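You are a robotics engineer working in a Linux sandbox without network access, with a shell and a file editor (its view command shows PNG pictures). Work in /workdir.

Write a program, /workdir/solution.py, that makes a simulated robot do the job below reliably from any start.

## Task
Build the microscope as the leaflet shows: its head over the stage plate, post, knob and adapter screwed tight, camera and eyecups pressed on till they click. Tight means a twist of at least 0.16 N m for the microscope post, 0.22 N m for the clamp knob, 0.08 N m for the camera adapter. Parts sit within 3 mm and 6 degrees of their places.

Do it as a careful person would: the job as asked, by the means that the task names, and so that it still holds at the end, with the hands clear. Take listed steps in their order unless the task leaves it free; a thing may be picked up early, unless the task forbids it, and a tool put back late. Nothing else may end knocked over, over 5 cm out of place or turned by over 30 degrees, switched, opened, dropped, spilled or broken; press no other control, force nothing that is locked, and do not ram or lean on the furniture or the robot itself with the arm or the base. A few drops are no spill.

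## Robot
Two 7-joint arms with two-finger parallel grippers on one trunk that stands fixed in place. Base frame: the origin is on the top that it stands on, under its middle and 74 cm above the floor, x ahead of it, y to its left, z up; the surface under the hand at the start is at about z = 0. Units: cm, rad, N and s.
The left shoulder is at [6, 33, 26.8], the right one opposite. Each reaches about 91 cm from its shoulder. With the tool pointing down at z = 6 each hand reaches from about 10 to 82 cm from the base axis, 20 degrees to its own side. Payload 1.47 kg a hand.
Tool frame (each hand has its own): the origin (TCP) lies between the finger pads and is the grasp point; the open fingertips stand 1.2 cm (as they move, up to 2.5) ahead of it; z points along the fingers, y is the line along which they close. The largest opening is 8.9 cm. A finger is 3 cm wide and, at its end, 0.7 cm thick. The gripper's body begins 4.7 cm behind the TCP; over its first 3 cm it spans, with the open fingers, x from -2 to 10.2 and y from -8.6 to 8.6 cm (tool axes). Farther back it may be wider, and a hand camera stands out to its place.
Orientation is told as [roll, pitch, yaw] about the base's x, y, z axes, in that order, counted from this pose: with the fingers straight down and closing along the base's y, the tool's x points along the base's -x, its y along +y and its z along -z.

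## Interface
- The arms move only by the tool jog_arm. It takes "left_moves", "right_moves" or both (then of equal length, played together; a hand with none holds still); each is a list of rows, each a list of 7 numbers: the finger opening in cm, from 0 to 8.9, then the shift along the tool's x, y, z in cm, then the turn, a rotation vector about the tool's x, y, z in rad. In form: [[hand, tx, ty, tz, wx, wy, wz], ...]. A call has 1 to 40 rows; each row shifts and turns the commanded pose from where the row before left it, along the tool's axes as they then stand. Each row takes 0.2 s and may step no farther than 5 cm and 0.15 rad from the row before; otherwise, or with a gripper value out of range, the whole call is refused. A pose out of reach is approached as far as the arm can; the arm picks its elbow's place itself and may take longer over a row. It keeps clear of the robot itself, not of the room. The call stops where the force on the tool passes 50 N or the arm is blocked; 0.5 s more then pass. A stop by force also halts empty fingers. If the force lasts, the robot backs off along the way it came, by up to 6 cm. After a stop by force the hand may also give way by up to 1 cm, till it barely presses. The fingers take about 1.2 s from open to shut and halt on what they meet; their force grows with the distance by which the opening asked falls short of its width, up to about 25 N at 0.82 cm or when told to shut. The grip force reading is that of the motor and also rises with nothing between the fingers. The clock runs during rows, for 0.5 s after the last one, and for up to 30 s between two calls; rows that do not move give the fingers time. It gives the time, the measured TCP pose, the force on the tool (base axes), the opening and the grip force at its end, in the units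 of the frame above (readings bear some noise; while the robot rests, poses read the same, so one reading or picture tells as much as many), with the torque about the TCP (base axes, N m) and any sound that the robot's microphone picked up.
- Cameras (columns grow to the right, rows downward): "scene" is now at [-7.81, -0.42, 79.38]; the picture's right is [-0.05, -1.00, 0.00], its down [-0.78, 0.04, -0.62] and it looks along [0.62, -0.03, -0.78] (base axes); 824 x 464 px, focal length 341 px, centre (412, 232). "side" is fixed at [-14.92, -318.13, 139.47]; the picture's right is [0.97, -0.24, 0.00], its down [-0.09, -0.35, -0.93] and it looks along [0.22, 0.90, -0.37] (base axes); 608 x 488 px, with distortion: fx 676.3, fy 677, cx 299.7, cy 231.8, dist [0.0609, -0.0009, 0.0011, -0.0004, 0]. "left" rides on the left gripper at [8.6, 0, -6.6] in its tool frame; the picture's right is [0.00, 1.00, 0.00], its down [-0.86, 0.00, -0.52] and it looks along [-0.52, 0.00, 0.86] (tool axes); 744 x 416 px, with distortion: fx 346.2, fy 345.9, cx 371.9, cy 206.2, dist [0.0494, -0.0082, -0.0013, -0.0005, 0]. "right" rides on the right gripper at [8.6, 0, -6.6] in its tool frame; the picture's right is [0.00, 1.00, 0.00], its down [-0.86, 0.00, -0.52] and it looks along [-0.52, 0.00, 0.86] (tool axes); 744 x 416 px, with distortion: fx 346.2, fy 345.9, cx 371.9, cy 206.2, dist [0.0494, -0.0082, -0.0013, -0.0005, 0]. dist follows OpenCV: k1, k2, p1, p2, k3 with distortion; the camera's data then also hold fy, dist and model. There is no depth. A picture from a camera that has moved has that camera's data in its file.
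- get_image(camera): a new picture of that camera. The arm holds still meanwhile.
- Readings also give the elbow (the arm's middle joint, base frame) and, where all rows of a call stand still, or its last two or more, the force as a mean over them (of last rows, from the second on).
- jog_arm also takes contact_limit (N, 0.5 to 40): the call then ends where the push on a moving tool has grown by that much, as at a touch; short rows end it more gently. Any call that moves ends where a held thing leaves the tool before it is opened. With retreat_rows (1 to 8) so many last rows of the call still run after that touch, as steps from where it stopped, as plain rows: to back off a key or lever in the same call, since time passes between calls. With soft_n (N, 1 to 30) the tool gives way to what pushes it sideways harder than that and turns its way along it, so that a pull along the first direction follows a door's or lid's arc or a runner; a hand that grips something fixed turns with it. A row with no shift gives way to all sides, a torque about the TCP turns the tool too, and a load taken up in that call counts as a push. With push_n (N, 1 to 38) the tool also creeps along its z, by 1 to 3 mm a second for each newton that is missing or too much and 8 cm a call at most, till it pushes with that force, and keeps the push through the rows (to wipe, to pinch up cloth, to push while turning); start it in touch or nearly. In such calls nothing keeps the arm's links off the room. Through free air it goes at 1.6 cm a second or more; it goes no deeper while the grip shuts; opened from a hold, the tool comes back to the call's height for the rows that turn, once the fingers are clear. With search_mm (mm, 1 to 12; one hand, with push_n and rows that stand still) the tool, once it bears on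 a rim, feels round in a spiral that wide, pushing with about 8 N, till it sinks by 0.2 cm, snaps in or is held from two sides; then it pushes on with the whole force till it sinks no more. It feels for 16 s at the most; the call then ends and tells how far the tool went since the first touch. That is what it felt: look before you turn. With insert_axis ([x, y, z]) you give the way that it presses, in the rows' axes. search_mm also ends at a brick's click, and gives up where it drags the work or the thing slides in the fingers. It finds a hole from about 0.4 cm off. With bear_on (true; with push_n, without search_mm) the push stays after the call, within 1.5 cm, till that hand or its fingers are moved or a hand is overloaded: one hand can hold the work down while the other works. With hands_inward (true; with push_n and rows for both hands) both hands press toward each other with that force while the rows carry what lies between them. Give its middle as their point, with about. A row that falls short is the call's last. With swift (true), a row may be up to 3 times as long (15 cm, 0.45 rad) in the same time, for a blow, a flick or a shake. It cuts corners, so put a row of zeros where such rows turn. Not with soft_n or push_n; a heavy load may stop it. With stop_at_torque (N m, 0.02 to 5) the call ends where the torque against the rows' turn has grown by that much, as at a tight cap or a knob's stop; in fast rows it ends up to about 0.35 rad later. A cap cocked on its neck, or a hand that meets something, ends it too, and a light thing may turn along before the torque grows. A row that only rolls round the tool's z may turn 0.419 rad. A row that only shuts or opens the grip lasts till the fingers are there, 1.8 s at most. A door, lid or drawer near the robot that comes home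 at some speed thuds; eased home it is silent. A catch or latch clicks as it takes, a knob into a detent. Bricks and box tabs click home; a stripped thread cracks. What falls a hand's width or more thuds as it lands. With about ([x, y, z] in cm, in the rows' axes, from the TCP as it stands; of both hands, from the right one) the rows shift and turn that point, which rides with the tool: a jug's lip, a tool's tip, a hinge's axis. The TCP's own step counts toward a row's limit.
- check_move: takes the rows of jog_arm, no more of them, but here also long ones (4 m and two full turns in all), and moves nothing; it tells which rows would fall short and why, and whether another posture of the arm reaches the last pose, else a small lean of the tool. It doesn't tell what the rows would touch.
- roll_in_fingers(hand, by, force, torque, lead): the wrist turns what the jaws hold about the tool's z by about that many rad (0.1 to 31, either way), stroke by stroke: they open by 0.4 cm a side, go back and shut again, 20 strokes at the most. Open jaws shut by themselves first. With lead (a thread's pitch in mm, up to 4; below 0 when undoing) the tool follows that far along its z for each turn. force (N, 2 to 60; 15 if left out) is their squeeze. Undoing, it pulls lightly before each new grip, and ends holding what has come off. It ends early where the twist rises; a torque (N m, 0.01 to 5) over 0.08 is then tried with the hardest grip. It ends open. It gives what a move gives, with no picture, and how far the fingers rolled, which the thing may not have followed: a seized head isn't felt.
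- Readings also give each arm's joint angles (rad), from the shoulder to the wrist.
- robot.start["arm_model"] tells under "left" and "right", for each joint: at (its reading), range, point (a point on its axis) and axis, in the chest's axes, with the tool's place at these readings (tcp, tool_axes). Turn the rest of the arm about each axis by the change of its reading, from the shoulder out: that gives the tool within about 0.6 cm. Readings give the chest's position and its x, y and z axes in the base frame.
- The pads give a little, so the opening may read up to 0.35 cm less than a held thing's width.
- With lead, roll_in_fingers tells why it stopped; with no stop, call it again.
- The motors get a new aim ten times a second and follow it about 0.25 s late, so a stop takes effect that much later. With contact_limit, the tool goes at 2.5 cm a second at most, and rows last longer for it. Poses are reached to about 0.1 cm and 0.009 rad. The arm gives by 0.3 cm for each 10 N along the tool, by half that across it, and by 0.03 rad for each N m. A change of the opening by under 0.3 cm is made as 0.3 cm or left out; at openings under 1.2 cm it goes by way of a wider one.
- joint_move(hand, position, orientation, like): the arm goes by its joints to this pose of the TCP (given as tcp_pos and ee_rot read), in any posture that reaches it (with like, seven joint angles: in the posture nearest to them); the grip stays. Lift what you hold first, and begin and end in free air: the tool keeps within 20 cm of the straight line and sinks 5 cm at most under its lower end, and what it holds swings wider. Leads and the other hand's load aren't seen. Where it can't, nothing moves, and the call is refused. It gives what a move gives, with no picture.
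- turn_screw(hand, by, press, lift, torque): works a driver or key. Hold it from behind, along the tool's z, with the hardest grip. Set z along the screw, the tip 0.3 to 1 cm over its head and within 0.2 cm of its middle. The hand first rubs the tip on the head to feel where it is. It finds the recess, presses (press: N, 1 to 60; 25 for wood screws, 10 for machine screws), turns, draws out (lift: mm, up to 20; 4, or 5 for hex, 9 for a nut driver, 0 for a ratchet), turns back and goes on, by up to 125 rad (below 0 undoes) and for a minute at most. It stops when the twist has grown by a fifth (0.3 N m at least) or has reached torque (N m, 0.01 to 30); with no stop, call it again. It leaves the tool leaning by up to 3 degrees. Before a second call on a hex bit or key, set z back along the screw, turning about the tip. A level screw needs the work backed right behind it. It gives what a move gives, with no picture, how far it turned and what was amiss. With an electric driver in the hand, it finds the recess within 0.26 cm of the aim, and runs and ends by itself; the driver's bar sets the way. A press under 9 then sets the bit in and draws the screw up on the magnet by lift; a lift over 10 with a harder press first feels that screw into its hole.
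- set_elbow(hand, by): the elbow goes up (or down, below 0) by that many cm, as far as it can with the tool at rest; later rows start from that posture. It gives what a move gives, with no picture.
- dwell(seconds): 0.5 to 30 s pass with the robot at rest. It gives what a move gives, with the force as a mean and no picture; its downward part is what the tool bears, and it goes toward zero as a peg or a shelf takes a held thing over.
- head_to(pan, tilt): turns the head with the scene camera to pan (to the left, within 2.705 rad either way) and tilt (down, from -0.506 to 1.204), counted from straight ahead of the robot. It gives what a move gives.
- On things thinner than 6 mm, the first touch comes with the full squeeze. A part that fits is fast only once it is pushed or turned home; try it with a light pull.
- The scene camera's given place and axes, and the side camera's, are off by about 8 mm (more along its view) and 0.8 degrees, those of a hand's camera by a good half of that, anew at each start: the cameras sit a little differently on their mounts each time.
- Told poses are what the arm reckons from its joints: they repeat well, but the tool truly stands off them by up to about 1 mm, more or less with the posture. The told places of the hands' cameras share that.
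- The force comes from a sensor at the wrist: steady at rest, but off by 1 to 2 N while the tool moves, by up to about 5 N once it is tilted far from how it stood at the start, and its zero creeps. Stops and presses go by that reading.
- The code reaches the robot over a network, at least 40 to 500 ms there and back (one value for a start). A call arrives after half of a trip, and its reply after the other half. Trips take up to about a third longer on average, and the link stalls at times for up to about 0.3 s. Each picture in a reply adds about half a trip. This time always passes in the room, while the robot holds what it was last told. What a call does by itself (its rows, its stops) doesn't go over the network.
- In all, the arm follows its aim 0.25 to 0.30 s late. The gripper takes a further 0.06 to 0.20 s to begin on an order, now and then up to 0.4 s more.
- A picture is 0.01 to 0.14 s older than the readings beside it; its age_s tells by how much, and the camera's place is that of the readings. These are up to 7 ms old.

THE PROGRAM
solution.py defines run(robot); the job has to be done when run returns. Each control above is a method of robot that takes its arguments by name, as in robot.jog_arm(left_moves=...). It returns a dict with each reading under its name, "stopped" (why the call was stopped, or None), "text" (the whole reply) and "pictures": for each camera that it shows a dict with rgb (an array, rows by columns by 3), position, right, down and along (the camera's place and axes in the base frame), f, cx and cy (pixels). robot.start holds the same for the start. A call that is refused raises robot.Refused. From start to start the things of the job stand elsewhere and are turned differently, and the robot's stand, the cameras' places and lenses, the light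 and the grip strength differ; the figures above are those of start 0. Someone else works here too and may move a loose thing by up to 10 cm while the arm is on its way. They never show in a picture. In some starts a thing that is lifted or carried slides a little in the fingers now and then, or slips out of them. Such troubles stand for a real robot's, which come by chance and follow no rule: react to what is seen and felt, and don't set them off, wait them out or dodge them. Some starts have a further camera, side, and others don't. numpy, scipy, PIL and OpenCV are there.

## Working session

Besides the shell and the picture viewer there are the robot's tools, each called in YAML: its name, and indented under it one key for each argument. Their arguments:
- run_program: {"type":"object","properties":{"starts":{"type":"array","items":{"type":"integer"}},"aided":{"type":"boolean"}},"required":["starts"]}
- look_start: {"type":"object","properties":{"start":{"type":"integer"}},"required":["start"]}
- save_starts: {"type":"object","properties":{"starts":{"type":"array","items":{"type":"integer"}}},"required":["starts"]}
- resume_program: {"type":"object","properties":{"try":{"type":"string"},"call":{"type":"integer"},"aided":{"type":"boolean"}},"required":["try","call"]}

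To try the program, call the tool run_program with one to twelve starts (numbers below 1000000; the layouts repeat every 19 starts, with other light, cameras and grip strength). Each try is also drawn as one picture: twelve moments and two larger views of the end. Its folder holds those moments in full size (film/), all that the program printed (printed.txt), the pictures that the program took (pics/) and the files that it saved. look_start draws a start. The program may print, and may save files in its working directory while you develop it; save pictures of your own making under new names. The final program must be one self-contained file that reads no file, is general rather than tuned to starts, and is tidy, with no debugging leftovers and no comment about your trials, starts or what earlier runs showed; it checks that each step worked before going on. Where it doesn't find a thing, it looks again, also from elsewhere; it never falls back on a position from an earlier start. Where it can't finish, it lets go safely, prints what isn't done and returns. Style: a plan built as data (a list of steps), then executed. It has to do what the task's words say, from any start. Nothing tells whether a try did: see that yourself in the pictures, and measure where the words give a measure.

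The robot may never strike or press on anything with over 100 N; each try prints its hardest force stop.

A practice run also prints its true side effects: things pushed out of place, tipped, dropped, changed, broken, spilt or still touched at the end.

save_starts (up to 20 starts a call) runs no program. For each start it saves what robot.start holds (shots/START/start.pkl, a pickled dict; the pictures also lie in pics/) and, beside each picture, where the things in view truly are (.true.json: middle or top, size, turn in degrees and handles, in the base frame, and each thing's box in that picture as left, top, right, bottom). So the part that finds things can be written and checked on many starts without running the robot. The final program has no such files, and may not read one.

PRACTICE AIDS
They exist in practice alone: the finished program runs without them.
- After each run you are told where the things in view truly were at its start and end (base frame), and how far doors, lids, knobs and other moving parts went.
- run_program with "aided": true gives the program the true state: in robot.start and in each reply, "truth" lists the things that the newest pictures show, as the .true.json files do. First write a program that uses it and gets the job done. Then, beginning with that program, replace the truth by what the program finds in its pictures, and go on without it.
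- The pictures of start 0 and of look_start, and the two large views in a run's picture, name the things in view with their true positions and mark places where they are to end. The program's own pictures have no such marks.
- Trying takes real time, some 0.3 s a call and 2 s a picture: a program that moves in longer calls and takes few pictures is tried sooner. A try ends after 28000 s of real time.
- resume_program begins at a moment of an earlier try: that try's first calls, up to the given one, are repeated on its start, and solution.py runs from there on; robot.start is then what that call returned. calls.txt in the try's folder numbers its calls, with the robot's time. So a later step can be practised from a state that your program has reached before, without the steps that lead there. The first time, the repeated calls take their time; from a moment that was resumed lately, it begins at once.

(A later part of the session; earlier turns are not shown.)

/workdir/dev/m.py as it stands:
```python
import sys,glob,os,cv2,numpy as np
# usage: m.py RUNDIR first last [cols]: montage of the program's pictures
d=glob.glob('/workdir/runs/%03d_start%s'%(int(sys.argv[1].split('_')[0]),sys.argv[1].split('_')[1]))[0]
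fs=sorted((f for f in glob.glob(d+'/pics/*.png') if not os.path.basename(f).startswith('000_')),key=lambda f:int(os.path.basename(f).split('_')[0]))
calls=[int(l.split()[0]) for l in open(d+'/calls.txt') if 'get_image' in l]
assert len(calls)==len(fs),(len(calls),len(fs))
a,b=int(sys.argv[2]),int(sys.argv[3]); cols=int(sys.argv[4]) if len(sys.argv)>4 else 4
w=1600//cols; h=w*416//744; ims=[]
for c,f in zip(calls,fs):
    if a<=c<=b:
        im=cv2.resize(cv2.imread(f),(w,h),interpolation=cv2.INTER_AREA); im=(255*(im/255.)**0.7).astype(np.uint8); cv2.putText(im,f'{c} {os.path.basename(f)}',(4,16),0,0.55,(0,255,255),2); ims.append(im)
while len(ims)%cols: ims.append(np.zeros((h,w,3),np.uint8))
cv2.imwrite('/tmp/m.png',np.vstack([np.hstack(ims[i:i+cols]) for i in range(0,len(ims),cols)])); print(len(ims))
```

View /workdir/runs/051_start163/film.png

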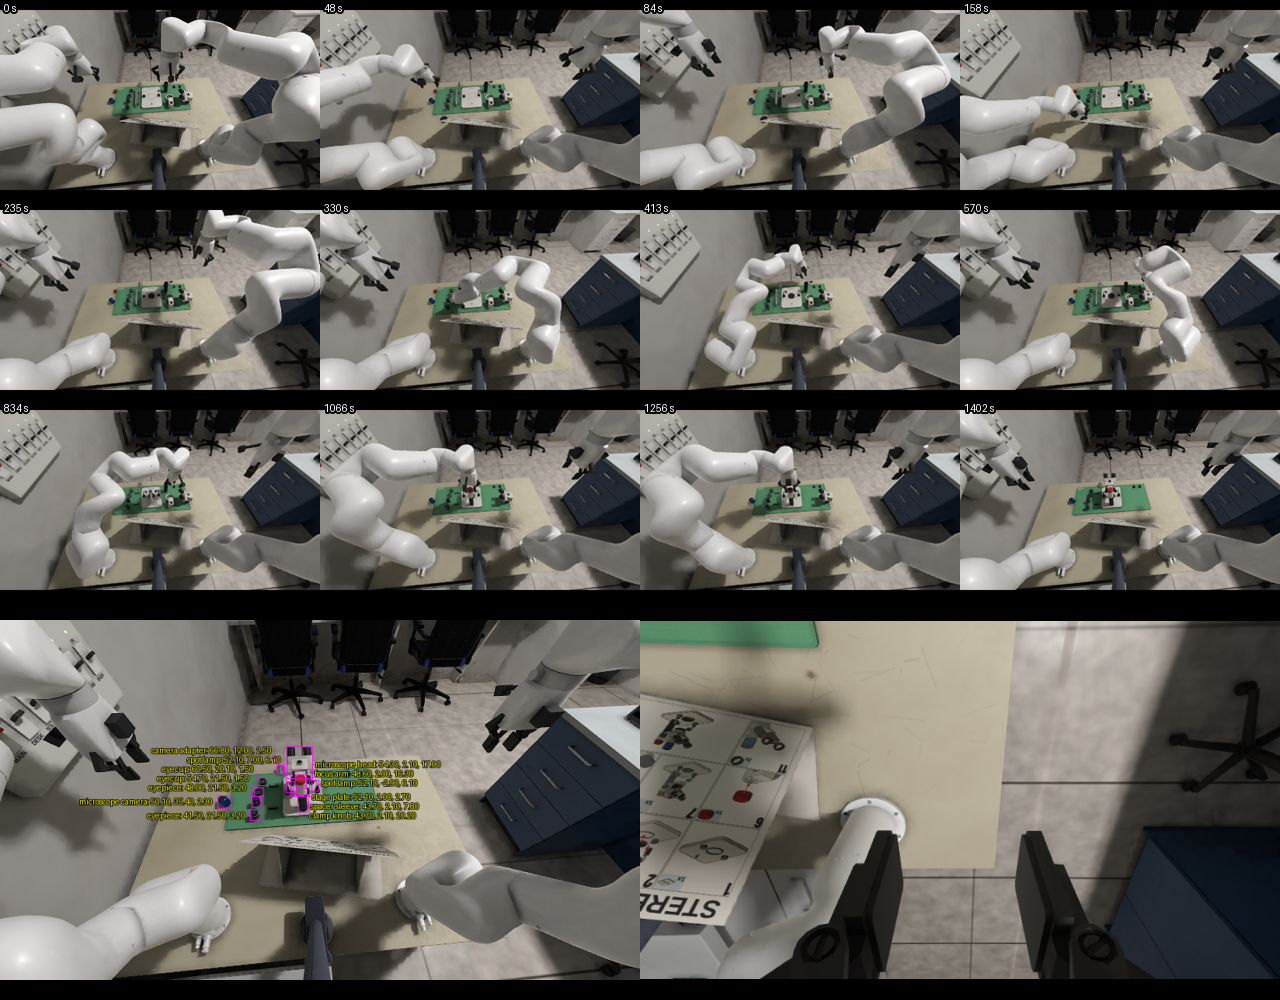

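```bash
cd /workdir && head -22 runs/051_start163/notes.txt | cut -c1-150; grep -n "adapter" runs/051_start163/notes.txt | head -5; sed -n 140,314p src/i_lookout.py
```

```text
[14] calibrated left 3 [51.49  1.98] -0.01 0.61
[34] calibrated right 3 [51.68  1.9 ] -0.01 0.59
[45] found head [ 45.23 -27.52   0.7 ] 0.56
[45] found focus arm [ 41.04 -13.44   0.8 ] 0.48
[45] found sleeve [ 57.71 -11.11   0.51] 0.31
[45] found post [60.23 15.05  2.26] 0.44
[45] found camera [49.97 35.2   0.44] 0.51
[45] found knob [61.26 34.39  0.55] 0.62
[45] found stage plate [32.47 24.32 -0.02] 0.63
[45] found eyepiece [47.93 21.49  0.68] 0.32
[45] found eyepiece [41.51 21.6   0.73] 0.26
[45] found adapter [ 22.86 -23.62   3.1 ] 0.36
[45] found lamp [ 69.56 -14.07   0.63] 0.47
[45] found lamp [ 69.66 -19.41   0.89] 0.40
[45] found eyecup [60.63 20.12  0.65] 0.32
[45] found eyecup [ 67.48 -13.3    1.22] 0.39
[45] == stage plate t 92.90
[45] leg stage plate 2.67 right 0 0.00 [52.09  1.97  2.3 ] True
[54] refit stage plate [ 0.13 -0.09 -0.05] up [ 0.03 -0.03  1.  ] 0.58
[54] leg stage plate 5.05 left 0 0.00 [52.09  1.97  2.3 ] True
[62] refit stage plate [-0.12 -0.03  0.07] up [ 0.05 -0.01  1.  ] 0.64
[62] leg stage plate 4.90 left 0 0.00 [52.09  1.97  2.3 ] True
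12:[45] found adapter [ 22.86 -23.62   3.1 ] 0.36
326:[512] == camera adapter t 1322.50
327:[512] leg adapter inf
328:[517] refit adapter [ 0.39 -0.03  0.01] up [-0.69 -0.1  -0.72] 0.29
329:[517] seek adapter [[ -0.07  -1.     0.03] /  [ 10.93 -32.43   1.45]] 0.28
            self.assume_base(bases[0])
            views += base_views + self.sweep(hand)
        things, sure = self.find_things(views)
        if not sure:
            things, _ = self.find_things(views + self.sweep_all(hand, SECOND_SWEEP))
        bench.things, bench.unseen = bench.things + things, []

    def refit(self, thing, views):
        """Corrects a part's pose by close views; returns how well it is seen."""
        others = self.bench.solids([thing])
        if thing.sunk:
            play = (0.08, 0.005, 0.005) if thing.built else (0.5, 0.1, 0.1)
            freedom = freedom_on_ground(thing.kind, thing.T, 0.3, *play)
            T, strength = fit(views, MODELS[thing.kind], thing.T, freedom, others, (8, 4, 2))
        else:
            T, strength = max((fit_loose(views, thing.kind, start, others, shift=0.4)
                               for start in leanings(self.bench, thing.kind, thing.T)), key=lambda f: f[1])
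        note('refit', thing.kind, (T - thing.T)[:3, 3], 'up', T[2, :3], strength)
        if strength >= SEEN:
            thing.T = T
        return strength

    def is_gone(self, thing, view):
        """Whether a view that should show a part shows that it is no longer in its place."""
        others = self.bench.solids([thing])
        if hidden_share(view, thing, others) > 0.6:
            return False
        shifts = thing.T[:3, :3].T @ swing(Z, thing.middle() - view.eye) * (0.3, 0.3, 0.03)
        T, strength = fit([view], MODELS[thing.kind], thing.T, np.vstack([shifts, np.zeros((3, 3))]), others)
        note('there', thing.kind, (T - thing.T)[:3, 3], strength)
        return strength < 0.15 or gap(T, thing.T)[0] > 0.45

    def seek_near(self, thing, views, reach, middle=None):
        """How well a part is seen at its likeliest place within `reach` of where it was, and its pose there."""
        bench, middle = self.bench, thing.middle()[:2] if middle is None else middle
        known = [other for other in bench.things if other is not thing and other.kind != 'mat'] + thing.mirages
        chart = Chart(views, middle - reach, middle + reach, 0.25, bench.ground, bench.solids([thing]))
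        strength, T = find_part(bench, chart, thing.kind, known, thing.upset)
        note('seek', thing.kind, None if T is None else T[:3, 2:].T, strength)
        return strength, T

    def find_again(self, thing, hand):
        """Looks for a part that has moved or fallen: first around where it was, then twice over the whole bench."""
        bench, target, was = self.bench, np.r_[thing.middle()[:2], 1.0], thing.T
        bench.unseen = [block('white', (-14, 14), (-14, 14), (0, 12), T=pose(target))]
        bench.unseen += thing.solids() if thing.sunk else []
        thing.T = pose(target * (1, 1, 0)) @ all_rests(thing.kind)[0]
        try:
            views = self.look_around(hand, target, 34)
            strength, T = self.seek_near(thing, views, 17) if views else (0.0, None)
            for stations, enough in ((FIRST_SWEEP, WELL_SEEN + 0.1), (SECOND_SWEEP, WELL_SEEN)):
                if strength < enough:
                    views += self.sweep_all(hand, stations)
                    strength, T = self.seek_near(thing, views, 48, bench.one('mat').T[:2, 3])
        finally:
            bench.unseen, thing.T = [], was if thing.sunk else thing.T
        if strength < SEEN:
            thing.missed = []
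            raise Lost(f'the {thing.kind} is not to be found')
        thing.T, thing.sunk = T, 0.0

    def examine(self, hand, thing):
        """Finds a loose part's exact pose from two close views, and returns them."""
        if any(gap(thing.T, mirage.T)[0] < 2.5 for mirage in thing.mirages):
            self.find_again(thing, hand)
        for _ in range(2):
            self.bench.give_way_to(hand)
            views = self.look_twice(hand, thing)
            strength = self.refit(thing, views)
            if strength < (PLAINLY_SEEN if thing.upset else WELL_SEEN) and not thing.sunk:
                other_strength, T = self.seek_near(thing, views, 13)
                if other_strength > max(strength + 0.05, SEEN):
                    thing.T = T
                    strength = self.refit(thing, views)
            if strength >= SEEN:
                thing.T = right_end_up(thing, views, self.bench.solids([thing]))
                return views
            self.find_again(thing, hand)
        raise Trouble(f'the {thing.kind} is not seen clearly')

    def refit_microscope(self, views, place):
        """Corrects the poses of all that is built, as they show around a place; returns how well they are seen."""
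        bench = self.bench
        names = [name for name in PLAY if name in bench.built]
        groups, play = [bench.riders(name) for name in names], np.array([PLAY[name] for name in names])
        groups = [[thing for thing in group if thing not in upper] for group, upper in zip(groups, [*groups[1:], []])]
        frames = [pose(place), *(group[0].T for group in groups[1:])]
        bodies = [([s.moved(inverse(frame)) for thing in group for s in thing.solids()], bench.solids(group))
                  for frame, group in zip(frames, groups)]

        def poses(values):
            chain, move = [], np.eye(4)
            for frame, change in zip(frames, values.reshape(-1, 6) * play):
                chain.append(move @ nudged(frame, change))
                move = chain[-1] @ inverse(frame)
            return chain

        values, strength = fit_linked(views, bodies, poses, play.size, (14, 8, 4, 2))
        note('microscope', values.reshape(-1, 6) * play * (1, 1, 1, 57.3, 57.3, 57.3), strength)
        if strength >= SEEN:
            found = poses(values)
            level = pose(found[0][:3, 3], spin(Z * yaw_of(found[0]))) @ inverse(found[0])
            for group, frame, T in zip(groups, frames, found):
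                for thing in group:
                    thing.T = level @ T @ inverse(frame) @ thing.T
        return strength

    def review(self, hand, thing):
        """Views of a part on the microscope, by which all that is built has been placed anew, even if it was moved."""
        bench, base = self.bench, self.bench.built['base'].T
        views = self.look_twice(hand, thing)
        if self.refit_microscope(views, thing.middle()) < WELL_SEEN:
            views += self.look_around(hand, base[:3, 3], 42)
            found = seek_base(views, base[:2, 3] - 25, base[:2, 3] + 25, 0.3)[1]
            for rider in bench.riders('base'):
                rider.T = found @ inverse(base) @ rider.T
            self.refit_microscope(views, found[:3, 3])
        return views

    def sight_seat(self, step, view, held):
        """The pose of a seat as a close view shows it: by the built solids around its mouth, then by its host."""
        bench, seat = self.bench, self.bench.seat_of(step)
        T = mouth = pose(apply(seat, step.depth * Z))
        for things, slack in ((list(bench.built.values()), 0.3), ([bench.built[step.host]], 0.1)):
            solids = [s.moved(inverse(mouth)) for thing in things for s in thing.solids()
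                      if s.distance(mouth[:3, 3]) < 10]
            others, freedom = [*bench.solids(things), *held.solids()], np.diag([slack, slack, 0.08, 0, 0, 0])[:, :3]
            found, strength = fit([view], solids, T, freedom, others, (8, 4, 2) if slack > 0.1 else (3, 2))
            if strength < WELL_SEEN and slack > 0.1:
                found, strength = max((fit([view], solids, shifted(T, 0.5 * np.array(by)), freedom, others, (8, 4, 2))
                                       for by in (0 * X, X, -X, Y, -Y)), key=lambda f: f[1])
            note('sight', (found - mouth)[:3, 3], strength)
            T = found if strength >= SEEN else T
        return T @ inverse(mouth) @ seat

    def refit_load(self, hand, view):
        """Corrects how the held part sits in the fingers, where it may have slid or tipped; False if it isn't seen.

        One view tells distance poorly, so a small change along the line of sight is not believed.
        """
        thing, grip = hand.load, hand.grip
        if thing.kind in GIVE and hand.width < hand.load_width - 0.3:  # squashed out of shape
            return True
        at, axes = grip[:3, 3], grip[:3, :3].T
        shifts = [np.r_[axis * size, 0, 0, 0] for axis, size in zip(axes, (0.3, 0.05, 0.3))]
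        turns = [np.r_[np.cross(at, axis), axis] * size for axis, size in zip(axes, (0.01, 0.06, 0.01))]
        pinched = min(MODELS[thing.kind], key=lambda s: s.distance(apply(grip, (fingertip(hand.width) - 1) * Z)))
        if pinched.corner == pinched.half[0] and thing.kind not in ROUND:  # a round piece may roll between the pads
            turns.append(0.08 * np.r_[np.cross(pinched.T[:3, 3], pinched.T[:3, 2]), pinched.T[:3, 2]])
        was, freedom = view.tool @ inverse(grip), np.transpose(shifts + turns)
        T, strength = fit([view], MODELS[thing.kind], was, freedom, (), (4, 3, 2))
        for slides in (SMALL_SLIDES, LARGE_SLIDES):
            fits = [fit([view], MODELS[thing.kind], view.tool @ slide @ inverse(grip), freedom, (), (12, 6, 3, 2))
                    for slide in slides]
            note('load fits', strength, np.sort([f[1] for f in fits])[::-1][:5])
            better = [f for f in fits if f[1] > max(strength + 0.1, 0.27)]
            T, strength = max([(T, strength), *better], key=lambda f: f[1])
            if strength >= WELL_SEEN:
                break
        moved, sight = apply(T, at) - apply(was, at), unit(apply(was, at) - view.eye)
        T = shifted(T, -sight * (moved @ sight) * ramp(np.linalg.norm(moved), 0.45, 0.25))
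        note('load', thing.kind, (inverse(view.tool) @ T @ grip)[:3, 3], spin_vector((inverse(view.tool) @ T @ grip)[:3, :3]), 'sight', moved @ sight, strength)
        if strength >= SEEN:
            hand.grip = inverse(T) @ view.tool
        return strength >= SEEN or thing.kind in GIVE

    def seat_error(self, step, thing, views):
        """Fits a part at its seat; returns how well it is seen there, and its shift and turn from the seat."""
        bench = self.bench
        seat, others = bench.seat_of(step), bench.solids([thing])
        freedom = freedom_on_ground(thing.kind, seat, 0.3, 0.3, 0.05, 0.1)
        T, strength = fit(views, MODELS[thing.kind], seat, freedom, others)
        error = inverse(seat) @ T
        note('seated', step.name, error[:3, 3], spin_vector(error[:3, :3]) * 57.3, strength)
        return strength, error[:3, 3], spin_vector(error[:3, :3])
```

```bash
cd /workdir && cat src/f_survey.py; python3 dev/m.py 51_163 512 537 3
```

```text
# ---------------------------------------------------------------- finding things

MAT_COLOUR = np.array([0.425, 0.68, 0.535])
SEEN, WELL_SEEN, PLAINLY_SEEN = 0.2, 0.32, 0.52


def white_of(views):
    """How a camera reads white, judged by the green mat, since white itself may be overexposed."""
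    rgb = np.vstack([view.raw[::2, ::2].reshape(-1, 3) for view in views]).astype(float)
    green = (rgb[:, 1] > 1.25 * rgb[:, 0]) & (rgb[:, 1] > 1.08 * rgb[:, 2]) & (rgb[:, 1] > 30)
    return np.percentile(rgb[green], 80, axis=0) / MAT_COLOUR if green.sum() > 200 else np.percentile(rgb, 90, axis=0)


def seek_base(views, low, high, cell):
    """The rough pose of the white base on its green mat, with a score."""
    pattern = [block('green', (-14, 14), (-16, 16), (0, MAT_TOP)), *Thing('base', pose(Z * MAT_TOP)).solids()]
    score, T = Chart(views, low, high, cell).seek(pattern, np.arange(-0.3, 0.31, 0.05), 1)[0]
    return score, shifted(T, Z * MAT_TOP)


def calibrate(hand, views, base):
    """Finds how the hand's camera really sits, and the base's pose, from views of the base."""
    hand.white = white_of(views)
    for view in views:
        view.set_white(hand.white)
    base = seek_base(views, base[:2, 3] - 20, base[:2, 3] + 20, 0.3)[1]
    prior = np.array([0.4, 0.4, 0.4, 0.01, 0.01, 0.01, 1, 1, 0.05, 1e-3, 1e-3, 0.03])
    values, strength = np.zeros(12), 0.0
    for reach in (14, 9, 5, 3, 2):
        outlines = outlines_of(views, MODELS['base'], nudged(base, values[6:]))
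        for outline in outlines:
            outline.search(nudged(base, values[6:]), reach)

        def slips(guess):
            return [o.slip(nudged(base, guess[6:]), nudged(o.view.told, guess[:6])) for o in outlines]

        values = settle(outlines, slips, max(0.7, reach / 2), prior / 2, values)
        strength = support(outlines, slips(values))
        hand.mount = nudged(np.eye(4), values[:6])
        for view in views:
            view.set_mount(hand.mount)
    return nudged(base, values[6:]), strength


def resting(kind, axes):
    """The pose at the origin in which a model that is turned by `axes` stands on z = 0."""
    points = hull_points(kind) @ np.transpose(axes)
    return pose(-np.r_[(points.min(0) + points.max(0))[:2] / 2, points[:, 2].min()], axes)


def usual_rests(kind):
    """How a part lies when it is laid out."""
    if kind == 'lamp':
        return [resting(kind, spin(X * s * PI / 2 - s * X * 0.04)) for s in (-1, 1)]
    if kind == 'post':
        return [shifted(resting(kind, spin(Y * PI / 2)), Z * 0.45)]
    return [resting(kind, np.eye(3))]


@cache
def all_rests(kind):
    """How a part may lie after a fall: on any face of its hull that has the centre of mass over it."""
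    volumes = [s.half[2] * (np.prod(s.half[:2]) - np.prod(s.half[:2] - s.wall) * bool(s.wall)) for s in MODELS[kind]]
    faces = -ConvexHull(hull_points(kind) - np.average([s.T[:3, 3] for s in MODELS[kind]], 0, volumes)).equations
    faces = faces[np.argsort(faces[:, 3])]
    ups, heights, found = faces[:, :3], faces[:, 3], []
    for up in ups[(heights[:, None] * ups @ ups.T <= heights + 1e-4).all(1)]:
        up = np.array([-math.hypot(*up[:2]), 0, up[2]]) if kind in ROUND else up
        if all(up @ other < 0.95 for other in found) and (up[2] > -0.99 or kind not in (*ENDS_ALIKE, 'lamp', 'post')):
            found.append(up)
    return [resting(kind, swing(up, Z)) for up in found]


def useful_rests(thing):
    """How a part may be put down, the best for a new grip first: upright, or for a lamp on its side. Last, as it is."""
    best = Y * math.copysign(1, thing.T[2, 1]) if thing.kind == 'lamp' else Z
    return [*sorted(all_rests(thing.kind), key=lambda rest: -rest[2, :3] @ best), resting(thing.kind, thing.T[:3, :3])]


def freedom_on_ground(kind, T, shift, lift, tilt, turn):
    """The motions of a part at rest that a fit may use, as columns in the part's own axes."""
    back, middle = T[:3, :3].T, Thing(kind, np.eye(4)).middle()
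    columns = [np.r_[back @ v, 0, 0, 0] for v in (X * shift, Y * shift, Z * lift)]
    for v in (X * tilt, Y * tilt, Z * turn):
        about = back @ v * ((1, 1, 0) if kind in ROUND else 1)
        columns.append(np.r_[np.cross(middle, about), about])
    return np.transpose(columns)


def fit_loose(views, kind, T, others, reaches=(8, 4, 2), shift=0.6):
    return fit(views, MODELS[kind], T, freedom_on_ground(kind, T, shift, 0.25, 0.1, 0.2), others, reaches)


def leanings(bench, kind, T):
    """The pose T of a part and, if it is a small one over a step in the ground, that pose tipped down the step."""
    points = apply(T, hull_points(kind))
    heights = bench.ground(points[:, :2] + np.array([(0.6, 0.6), (-0.6, -0.6)])[:, None]).mean(0)
    uphill, middle, poses = unit(np.r_[(heights - heights.mean()) @ points[:, :2], 0]), pose(points.mean(0)), [T]
    for lean in (0.15, 0.3) if np.ptp(heights) and np.ptp(points[:, :2], axis=0).max() < 8 else ():
        leaning = middle @ turned(np.cross(uphill, Z) * lean) @ inverse(middle) @ T
        corners = apply(leaning, hull_points(kind))
        poses.append(shifted(leaning, Z * (bench.ground(corners[:, :2]) - corners[:, 2]).max()))
    return poses


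@cache
def skin(kind):
    """Points spread over a model's surface, with their outward normals and their colours."""
    def distances(points):
        return np.array([s.distance(points) for s in MODELS[kind]])

    corners = hull_points(kind)
    points = np.random.default_rng(0).uniform(corners.min(0) - 0.5, corners.max(0) + 0.5, (20000, 3))
    points = points[np.abs(distances(points).min(0) - 0.25) < 0.1][:160]
    apart = distances(points)
    normals = unit(np.stack([distances(points + 0.01 * axis).min(0) - apart.min(0) for axis in (X, Y, Z)], -1))
    colours = np.array([COLOURS.index(s.colour) for s in MODELS[kind]])[apart.argmin(0)]
    return points - normals * apart.min(0)[:, None], normals, colours


def likeness(view, shares, kind, poses):
    """For each pose, how well a picture shows a part's colours on it and lacks them just outside its outline."""
    points, normals, colours = skin(kind)
    eyes = np.einsum('nij,ni->nj', poses[:, :3, :3], view.eye - poses[:, :3, 3])
    facing, score = unit(eyes) @ normals.T, 0.0
    for out, weights, gain in ((-0.1, ramp(facing, 0, 0.5), 1.0), (0.35, ramp(np.abs(facing), 0.4, 0.1), -0.5)):
        pixels = np.clip(view.project(carried(points + out * normals, poses)), 0, view.size - 1).astype(int)
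        weights = weights / np.sqrt(np.bincount(colours)[colours])
        shown = shares[colours, pixels[..., 1], pixels[..., 0]]
        score = score + gain * (weights * shown).sum(1) / (weights.sum(1) + 0.1)
    return score


def tumbled_poses(bench, shares, kind, place):
    """Some unlike poses around a place in which a part, leaning in any way, matches its colours in some views.

    `shares` maps each view to its colours. A swarm of poses is shaken less and less, and each time those that match
    best and lie lowest are kept.
    """
    rng, middle = np.random.default_rng(0), Thing(kind, np.eye(4)).middle()
    rests = np.array(all_rests(kind))[rng.integers(len(all_rests(kind)), size=1200), :3, :3]
    axes, at = spin(np.outer(rng.uniform(-PI, PI, len(rests)), Z)) @ rests, np.tile(place * (1, 1, 0), (len(rests), 1))
    for shake in (1.0, 0.8, 0.6, 0.45, 0.3, 0.2, 0.12, 0.08):
        axes = spin(rng.normal(0, 0.35 * shake, at.shape)) @ axes
        at = at + rng.normal(0, shake, at.shape) * (1.2, 1.2, 0.8)
        poses = np.tile(np.eye(4), (len(at), 1, 1))
        poses[:, :3, :3], poses[:, :3, 3] = axes, at - axes @ middle
        points = carried(skin(kind)[0][:60], poses)
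        rise = np.maximum((bench.ground(points[..., :2]) - points[..., 2]).max(1) - 0.15, 0)
        at[:, 2], poses[:, 2, 3] = at[:, 2] + rise, poses[:, 2, 3] + rise
        match = np.mean([likeness(view, share, kind, poses) for view, share in shares.items()], 0)
        order = np.argsort(0.035 * at[:, 2] - match)
        marks = (axes[:, :, 2] if kind in ROUND else axes.reshape(-1, 9))[order[:300]]
        rivals = np.tril(np.linalg.norm(marks[:, None] - marks, axis=-1) < 0.6, -1).sum(1)
        kept = np.repeat(order[:300][rivals < 8][:50], 10)
        axes, at = axes[kept], at[kept]
    return poses[order[:300][rivals == 0][:4]]


def shows_mark(view, kind, T, others):
    """1 where a view shows the dark hole under a knob or the grey disc on a camera at pose T, -1 where it lacks."""
    end = T if kind == 'knob' else T @ pose(3.8 * Z, spin(X * PI))
    sight = end[:3, 3] - view.eye
    if unit(sight) @ end[:3, 2] < 0.3 or first_hit(others, view.eye, unit(sight)[None])[0] < np.linalg.norm(sight):
        return 0
    rings = view.project(apply(end, [[spin(Z * k * PI / 4) @ X * radius for k in range(8)] for radius in (0.15, 1.15)]))
    middle, face = view.read(view.rgb, rings)[..., 0].mean(1)
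    marked = middle < 0.55 * face if kind == 'knob' else view.read(view.colour[BLUE], rings[1]).mean() < 0.5
    return 1 if marked else -1


def right_end_up(thing, views, others):
    """A part's pose, or that pose turned end for end if the part is round and the views show it so."""
    kind, body = thing.kind, max(MODELS[thing.kind], key=lambda s: s.half.prod()).T
    poses = [thing.T, thing.T @ body @ turned(X * PI) @ inverse(body)]
    if kind in ENDS_ALIKE:
        return max(poses, key=lambda T: T[2, 2])
    if kind in ('knob', 'camera') and (thing.upset or thing.T[2, 2] < 0.95):
        return max(poses, key=lambda T: sum(shows_mark(view, kind, T, others) for view in views) + 0.5 * T[2, 2])
    if kind not in ROUND or thing.T[2, 2] > 0.95:
        return thing.T
    fits = [fit_loose(views, kind, T, others) for T in poses]
    worth = [strength * sum(likeness(view, view.colour, kind, T[None])[0] for view in views) for T, strength in fits]
    return fits[1][0] if worth[1] > 1.05 * worth[0] else thing.T


def overlap(a, b):
    """How deep two things reach into each other, narrow hollows counted as filled."""
    return max(-clearance([s.filled() for s in two.solids()], carried(model_balls(one.kind), one.T[None]),
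                          model_balls(one.kind)[:, 3])[0] for one, two in ((a, b), (b, a)))


def hidden_share(view, thing, others=()):
    """How much of a thing lies outside a view or behind the fingers or other solids."""
    points = apply(thing.T, hull_points(thing.kind)[::5])
    depth = first_hit([*view.screens, *others], view.eye, unit(points - view.eye))[0]
    return np.mean(~view.inside(view.project(points), 10) | (depth < np.linalg.norm(points - view.eye, axis=1) - 0.5))


def best_views(views, thing, others, count=3):
    """The views that show a thing nearest and most fully."""
    return sorted(views, key=lambda view: np.linalg.norm(thing.middle() - view.eye)
                  * (1 + 4 * hidden_share(view, thing, others)))[:count]


def seek_part(bench, chart, kind, known, fallen):
    """How well a part is seen at its likeliest place that no known thing takes up, and its fitted pose there.

    It lies as it was laid out, unless it has `fallen`.
    """
    found, count = [], 6 if fallen else 4
    for rest in usual_rests(kind) + all_rests(kind) * fallen:
        solids = [s.moved(rest) for s in MODELS[kind]]
        upright = kind in ROUND and abs(rest[2, 2]) > 0.9
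        for score, T in chart.seek(solids, [0.0] if upright else np.arange(36) * PI / 18, 3 * count):
            found.append((score, Thing(kind, T @ rest)))
    found.sort(key=lambda f: -f[0])
    others = [s for thing in known for s in thing.solids()]

    def is_free(thing, depth=0.8, among=known):
        return all(overlap(thing, other) < depth for other in among)

    def try_out(score, views, start, reaches=(6, 3, 2)):
        T, strength = fit_loose(views, kind, start, others, reaches)
        strength *= ramp(np.mean([hidden_share(view, Thing(kind, T), others) for view in views]), 0.8, 0.35)
        if is_free(Thing(kind, T), among=[o for o in known if o.built or o.kind == kind or strength < WELL_SEEN]):
            fitted.append((strength * max(score, 0) ** 0.5 * (1.15 if T[2, 2] > 0.95 else 1), strength, T))

    likeliest = list(islice((f for f in found if is_free(f[1])), count))
    fitted = [(0.0, 0.0, (likeliest or found)[0][1].T)]
    for score, thing in likeliest:
        for start in leanings(bench, kind, thing.T):
            try_out(score, best_views(chart.views, thing, others), start)
    places = []
    for score, thing in found:
        if not fallen or len(places) == 4 or max(fitted, key=lambda f: f[0])[1] > PLAINLY_SEEN:
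            break
        if all(np.linalg.norm(thing.middle() - place) > 3 for place in places) and is_free(thing, 2.0):
            places.append(thing.middle())
            views = best_views(chart.views, thing, others)
            for start in tumbled_poses(bench, {view: chart.colours[view] for view in views}, kind, thing.middle()):
                try_out(score, views, start, (8, 6, 4, 3, 2))
    return max(fitted, key=lambda f: f[0])[1:]


def find_part(bench, chart, kind, known, upset=False):
    """Seeks a part as it was laid out, and in any pose if that fails or it is known to be upset."""
    laid = (-1.0, None) if upset else seek_part(bench, chart, kind, known, False)
    if laid[0] >= WELL_SEEN + 0.1 * (kind == 'lamp'):
        return laid
    fallen = seek_part(bench, chart, kind, known, True)
    return fallen if fallen[0] > laid[0] + 0.08 else laid


def find_leaflet(views, mat):
    """How well the easel is seen at its likeliest place behind the mat, and its pose there."""
    chart = Chart(views, (5, -55), (mat[0, 3] - 5, 50), 0.6)
    behind = chart.grid[..., 0] < mat[0, 3] - 23.5
    fits = [fit(views, MODELS['leaflet'], T, freedom_on_ground('leaflet', T, 3, 0.01, 0.001, 0.1), (), (20, 10, 5, 2))
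            for _, T in chart.seek(MODELS['leaflet'], np.arange(-0.5, 0.51, 0.035), 4, 3, behind)]
    return max(fits, key=lambda f: f[1])[::-1]
12
```

View /tmp/m.png

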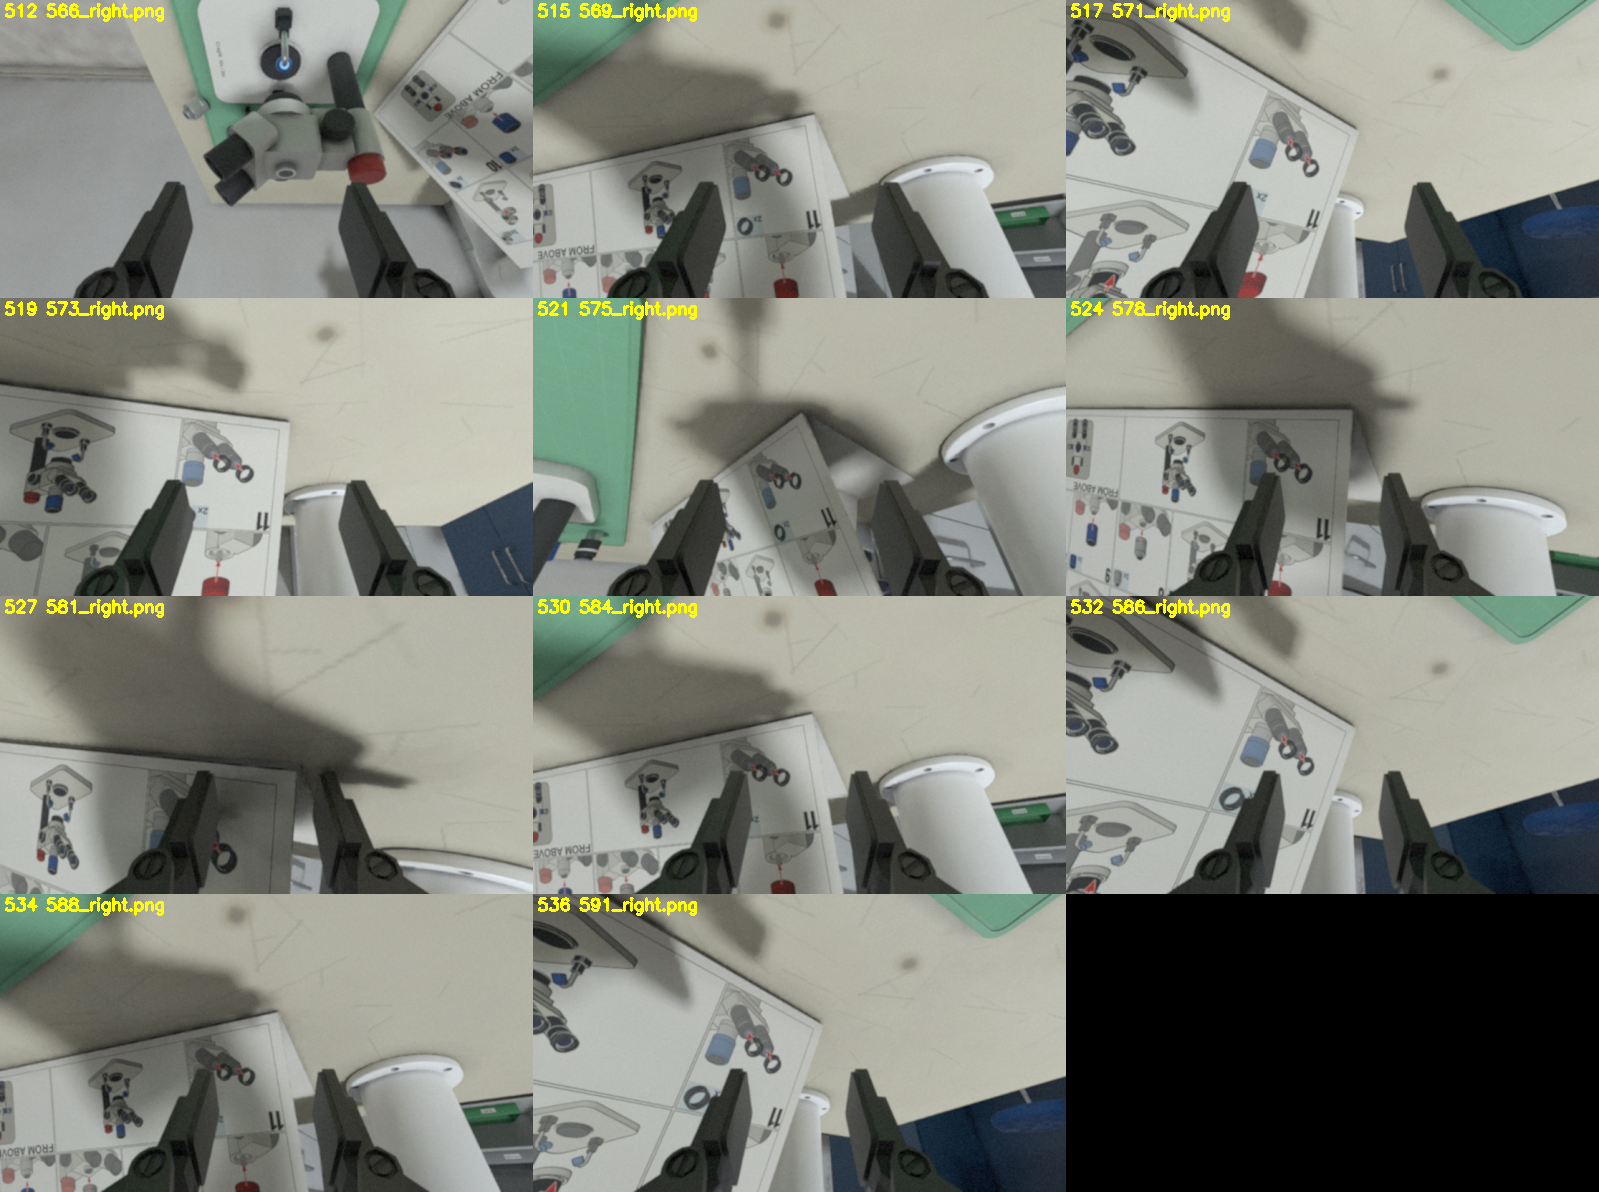

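```bash
cd /workdir && python3 dev/m.py 51_163 1 45 3; cat dev/t32.py; sed -n 60,99p src/b_parts.py
```

```text
15
# regression of the survey on logged runs:  t32.py run,run..
from drops import *
import env
N=[]
def note(*a): N.append(a)
env.note=note
for run in sys.argv[1].split(','):
    log=getlog(run); job=job_at(run,'stage plate'); b=job.bench; end=pickle.load(open(rundir(run)+'/check.pkl','rb'))['stage plate']['call']
    views=views_at(run,job,0,end,log); b.things=b.things[:2]; N.clear(); things,sure=job.lookout.find_things(views)
    tr=truth(start_of(run)%19); out=[]
    for th,n in zip(things[2:],[n for n in N if n[0]=='found']):
        e=min(np.linalg.norm(th.middle()-t['centre']) for t in tr if NAMES.get(t['name'])==th.kind)
        if e>0.4 or n[3]<0.33: out.append(f'{th.kind} e{e:.1f} s{n[3]:.2f}')
    print(run,sure,out,flush=True)
class Thing:
    """A thing on the bench with its pose, as last seen.

    `sunk` is how far it must be drawn along its axis to be free, `rolled` how far it has been screwed on;
    `failed` lists the hands and grips that failed on it, `missed` the poses at which the fingers closed on nothing,
    `stops` those at which it has been put down, and `dropped` tells whether it has ever left the fingers.
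    """
    kind: str
    T: np.ndarray
    built: bool = False
    sunk: float = 0.0
    rolled: float = 0.0
    failed: list = field(default_factory=list)
    missed: list = field(default_factory=list)
    stops: list = field(default_factory=list)
    dropped: bool = False

    @property
    def upset(self):
        """Whether it may lie in any way, and no longer as it was laid out."""
        return self.dropped or len(self.failed) > 1

    @property
    def doubted(self):
        """Whether a picture that fails to show it is reason to break off; after some failures, touch decides."""
        return not self.built and len(self.failed) < 3

    @property
    def mirages(self):
        """Where it seemed to lie after a fall, though the fingers closed on nothing there more than once."""
        return [Thing(self.kind, T) for T in self.missed
                if self.dropped and sum(gap(T, other)[0] < 2.5 for other in self.missed) > 1]

    def solids(self):
        return [s.moved(self.T) for s in MODELS[self.kind]]

    def middle(self):
        points = hull_points(self.kind)
        return apply(self.T, (points.min(0) + points.max(0)) / 2)
```

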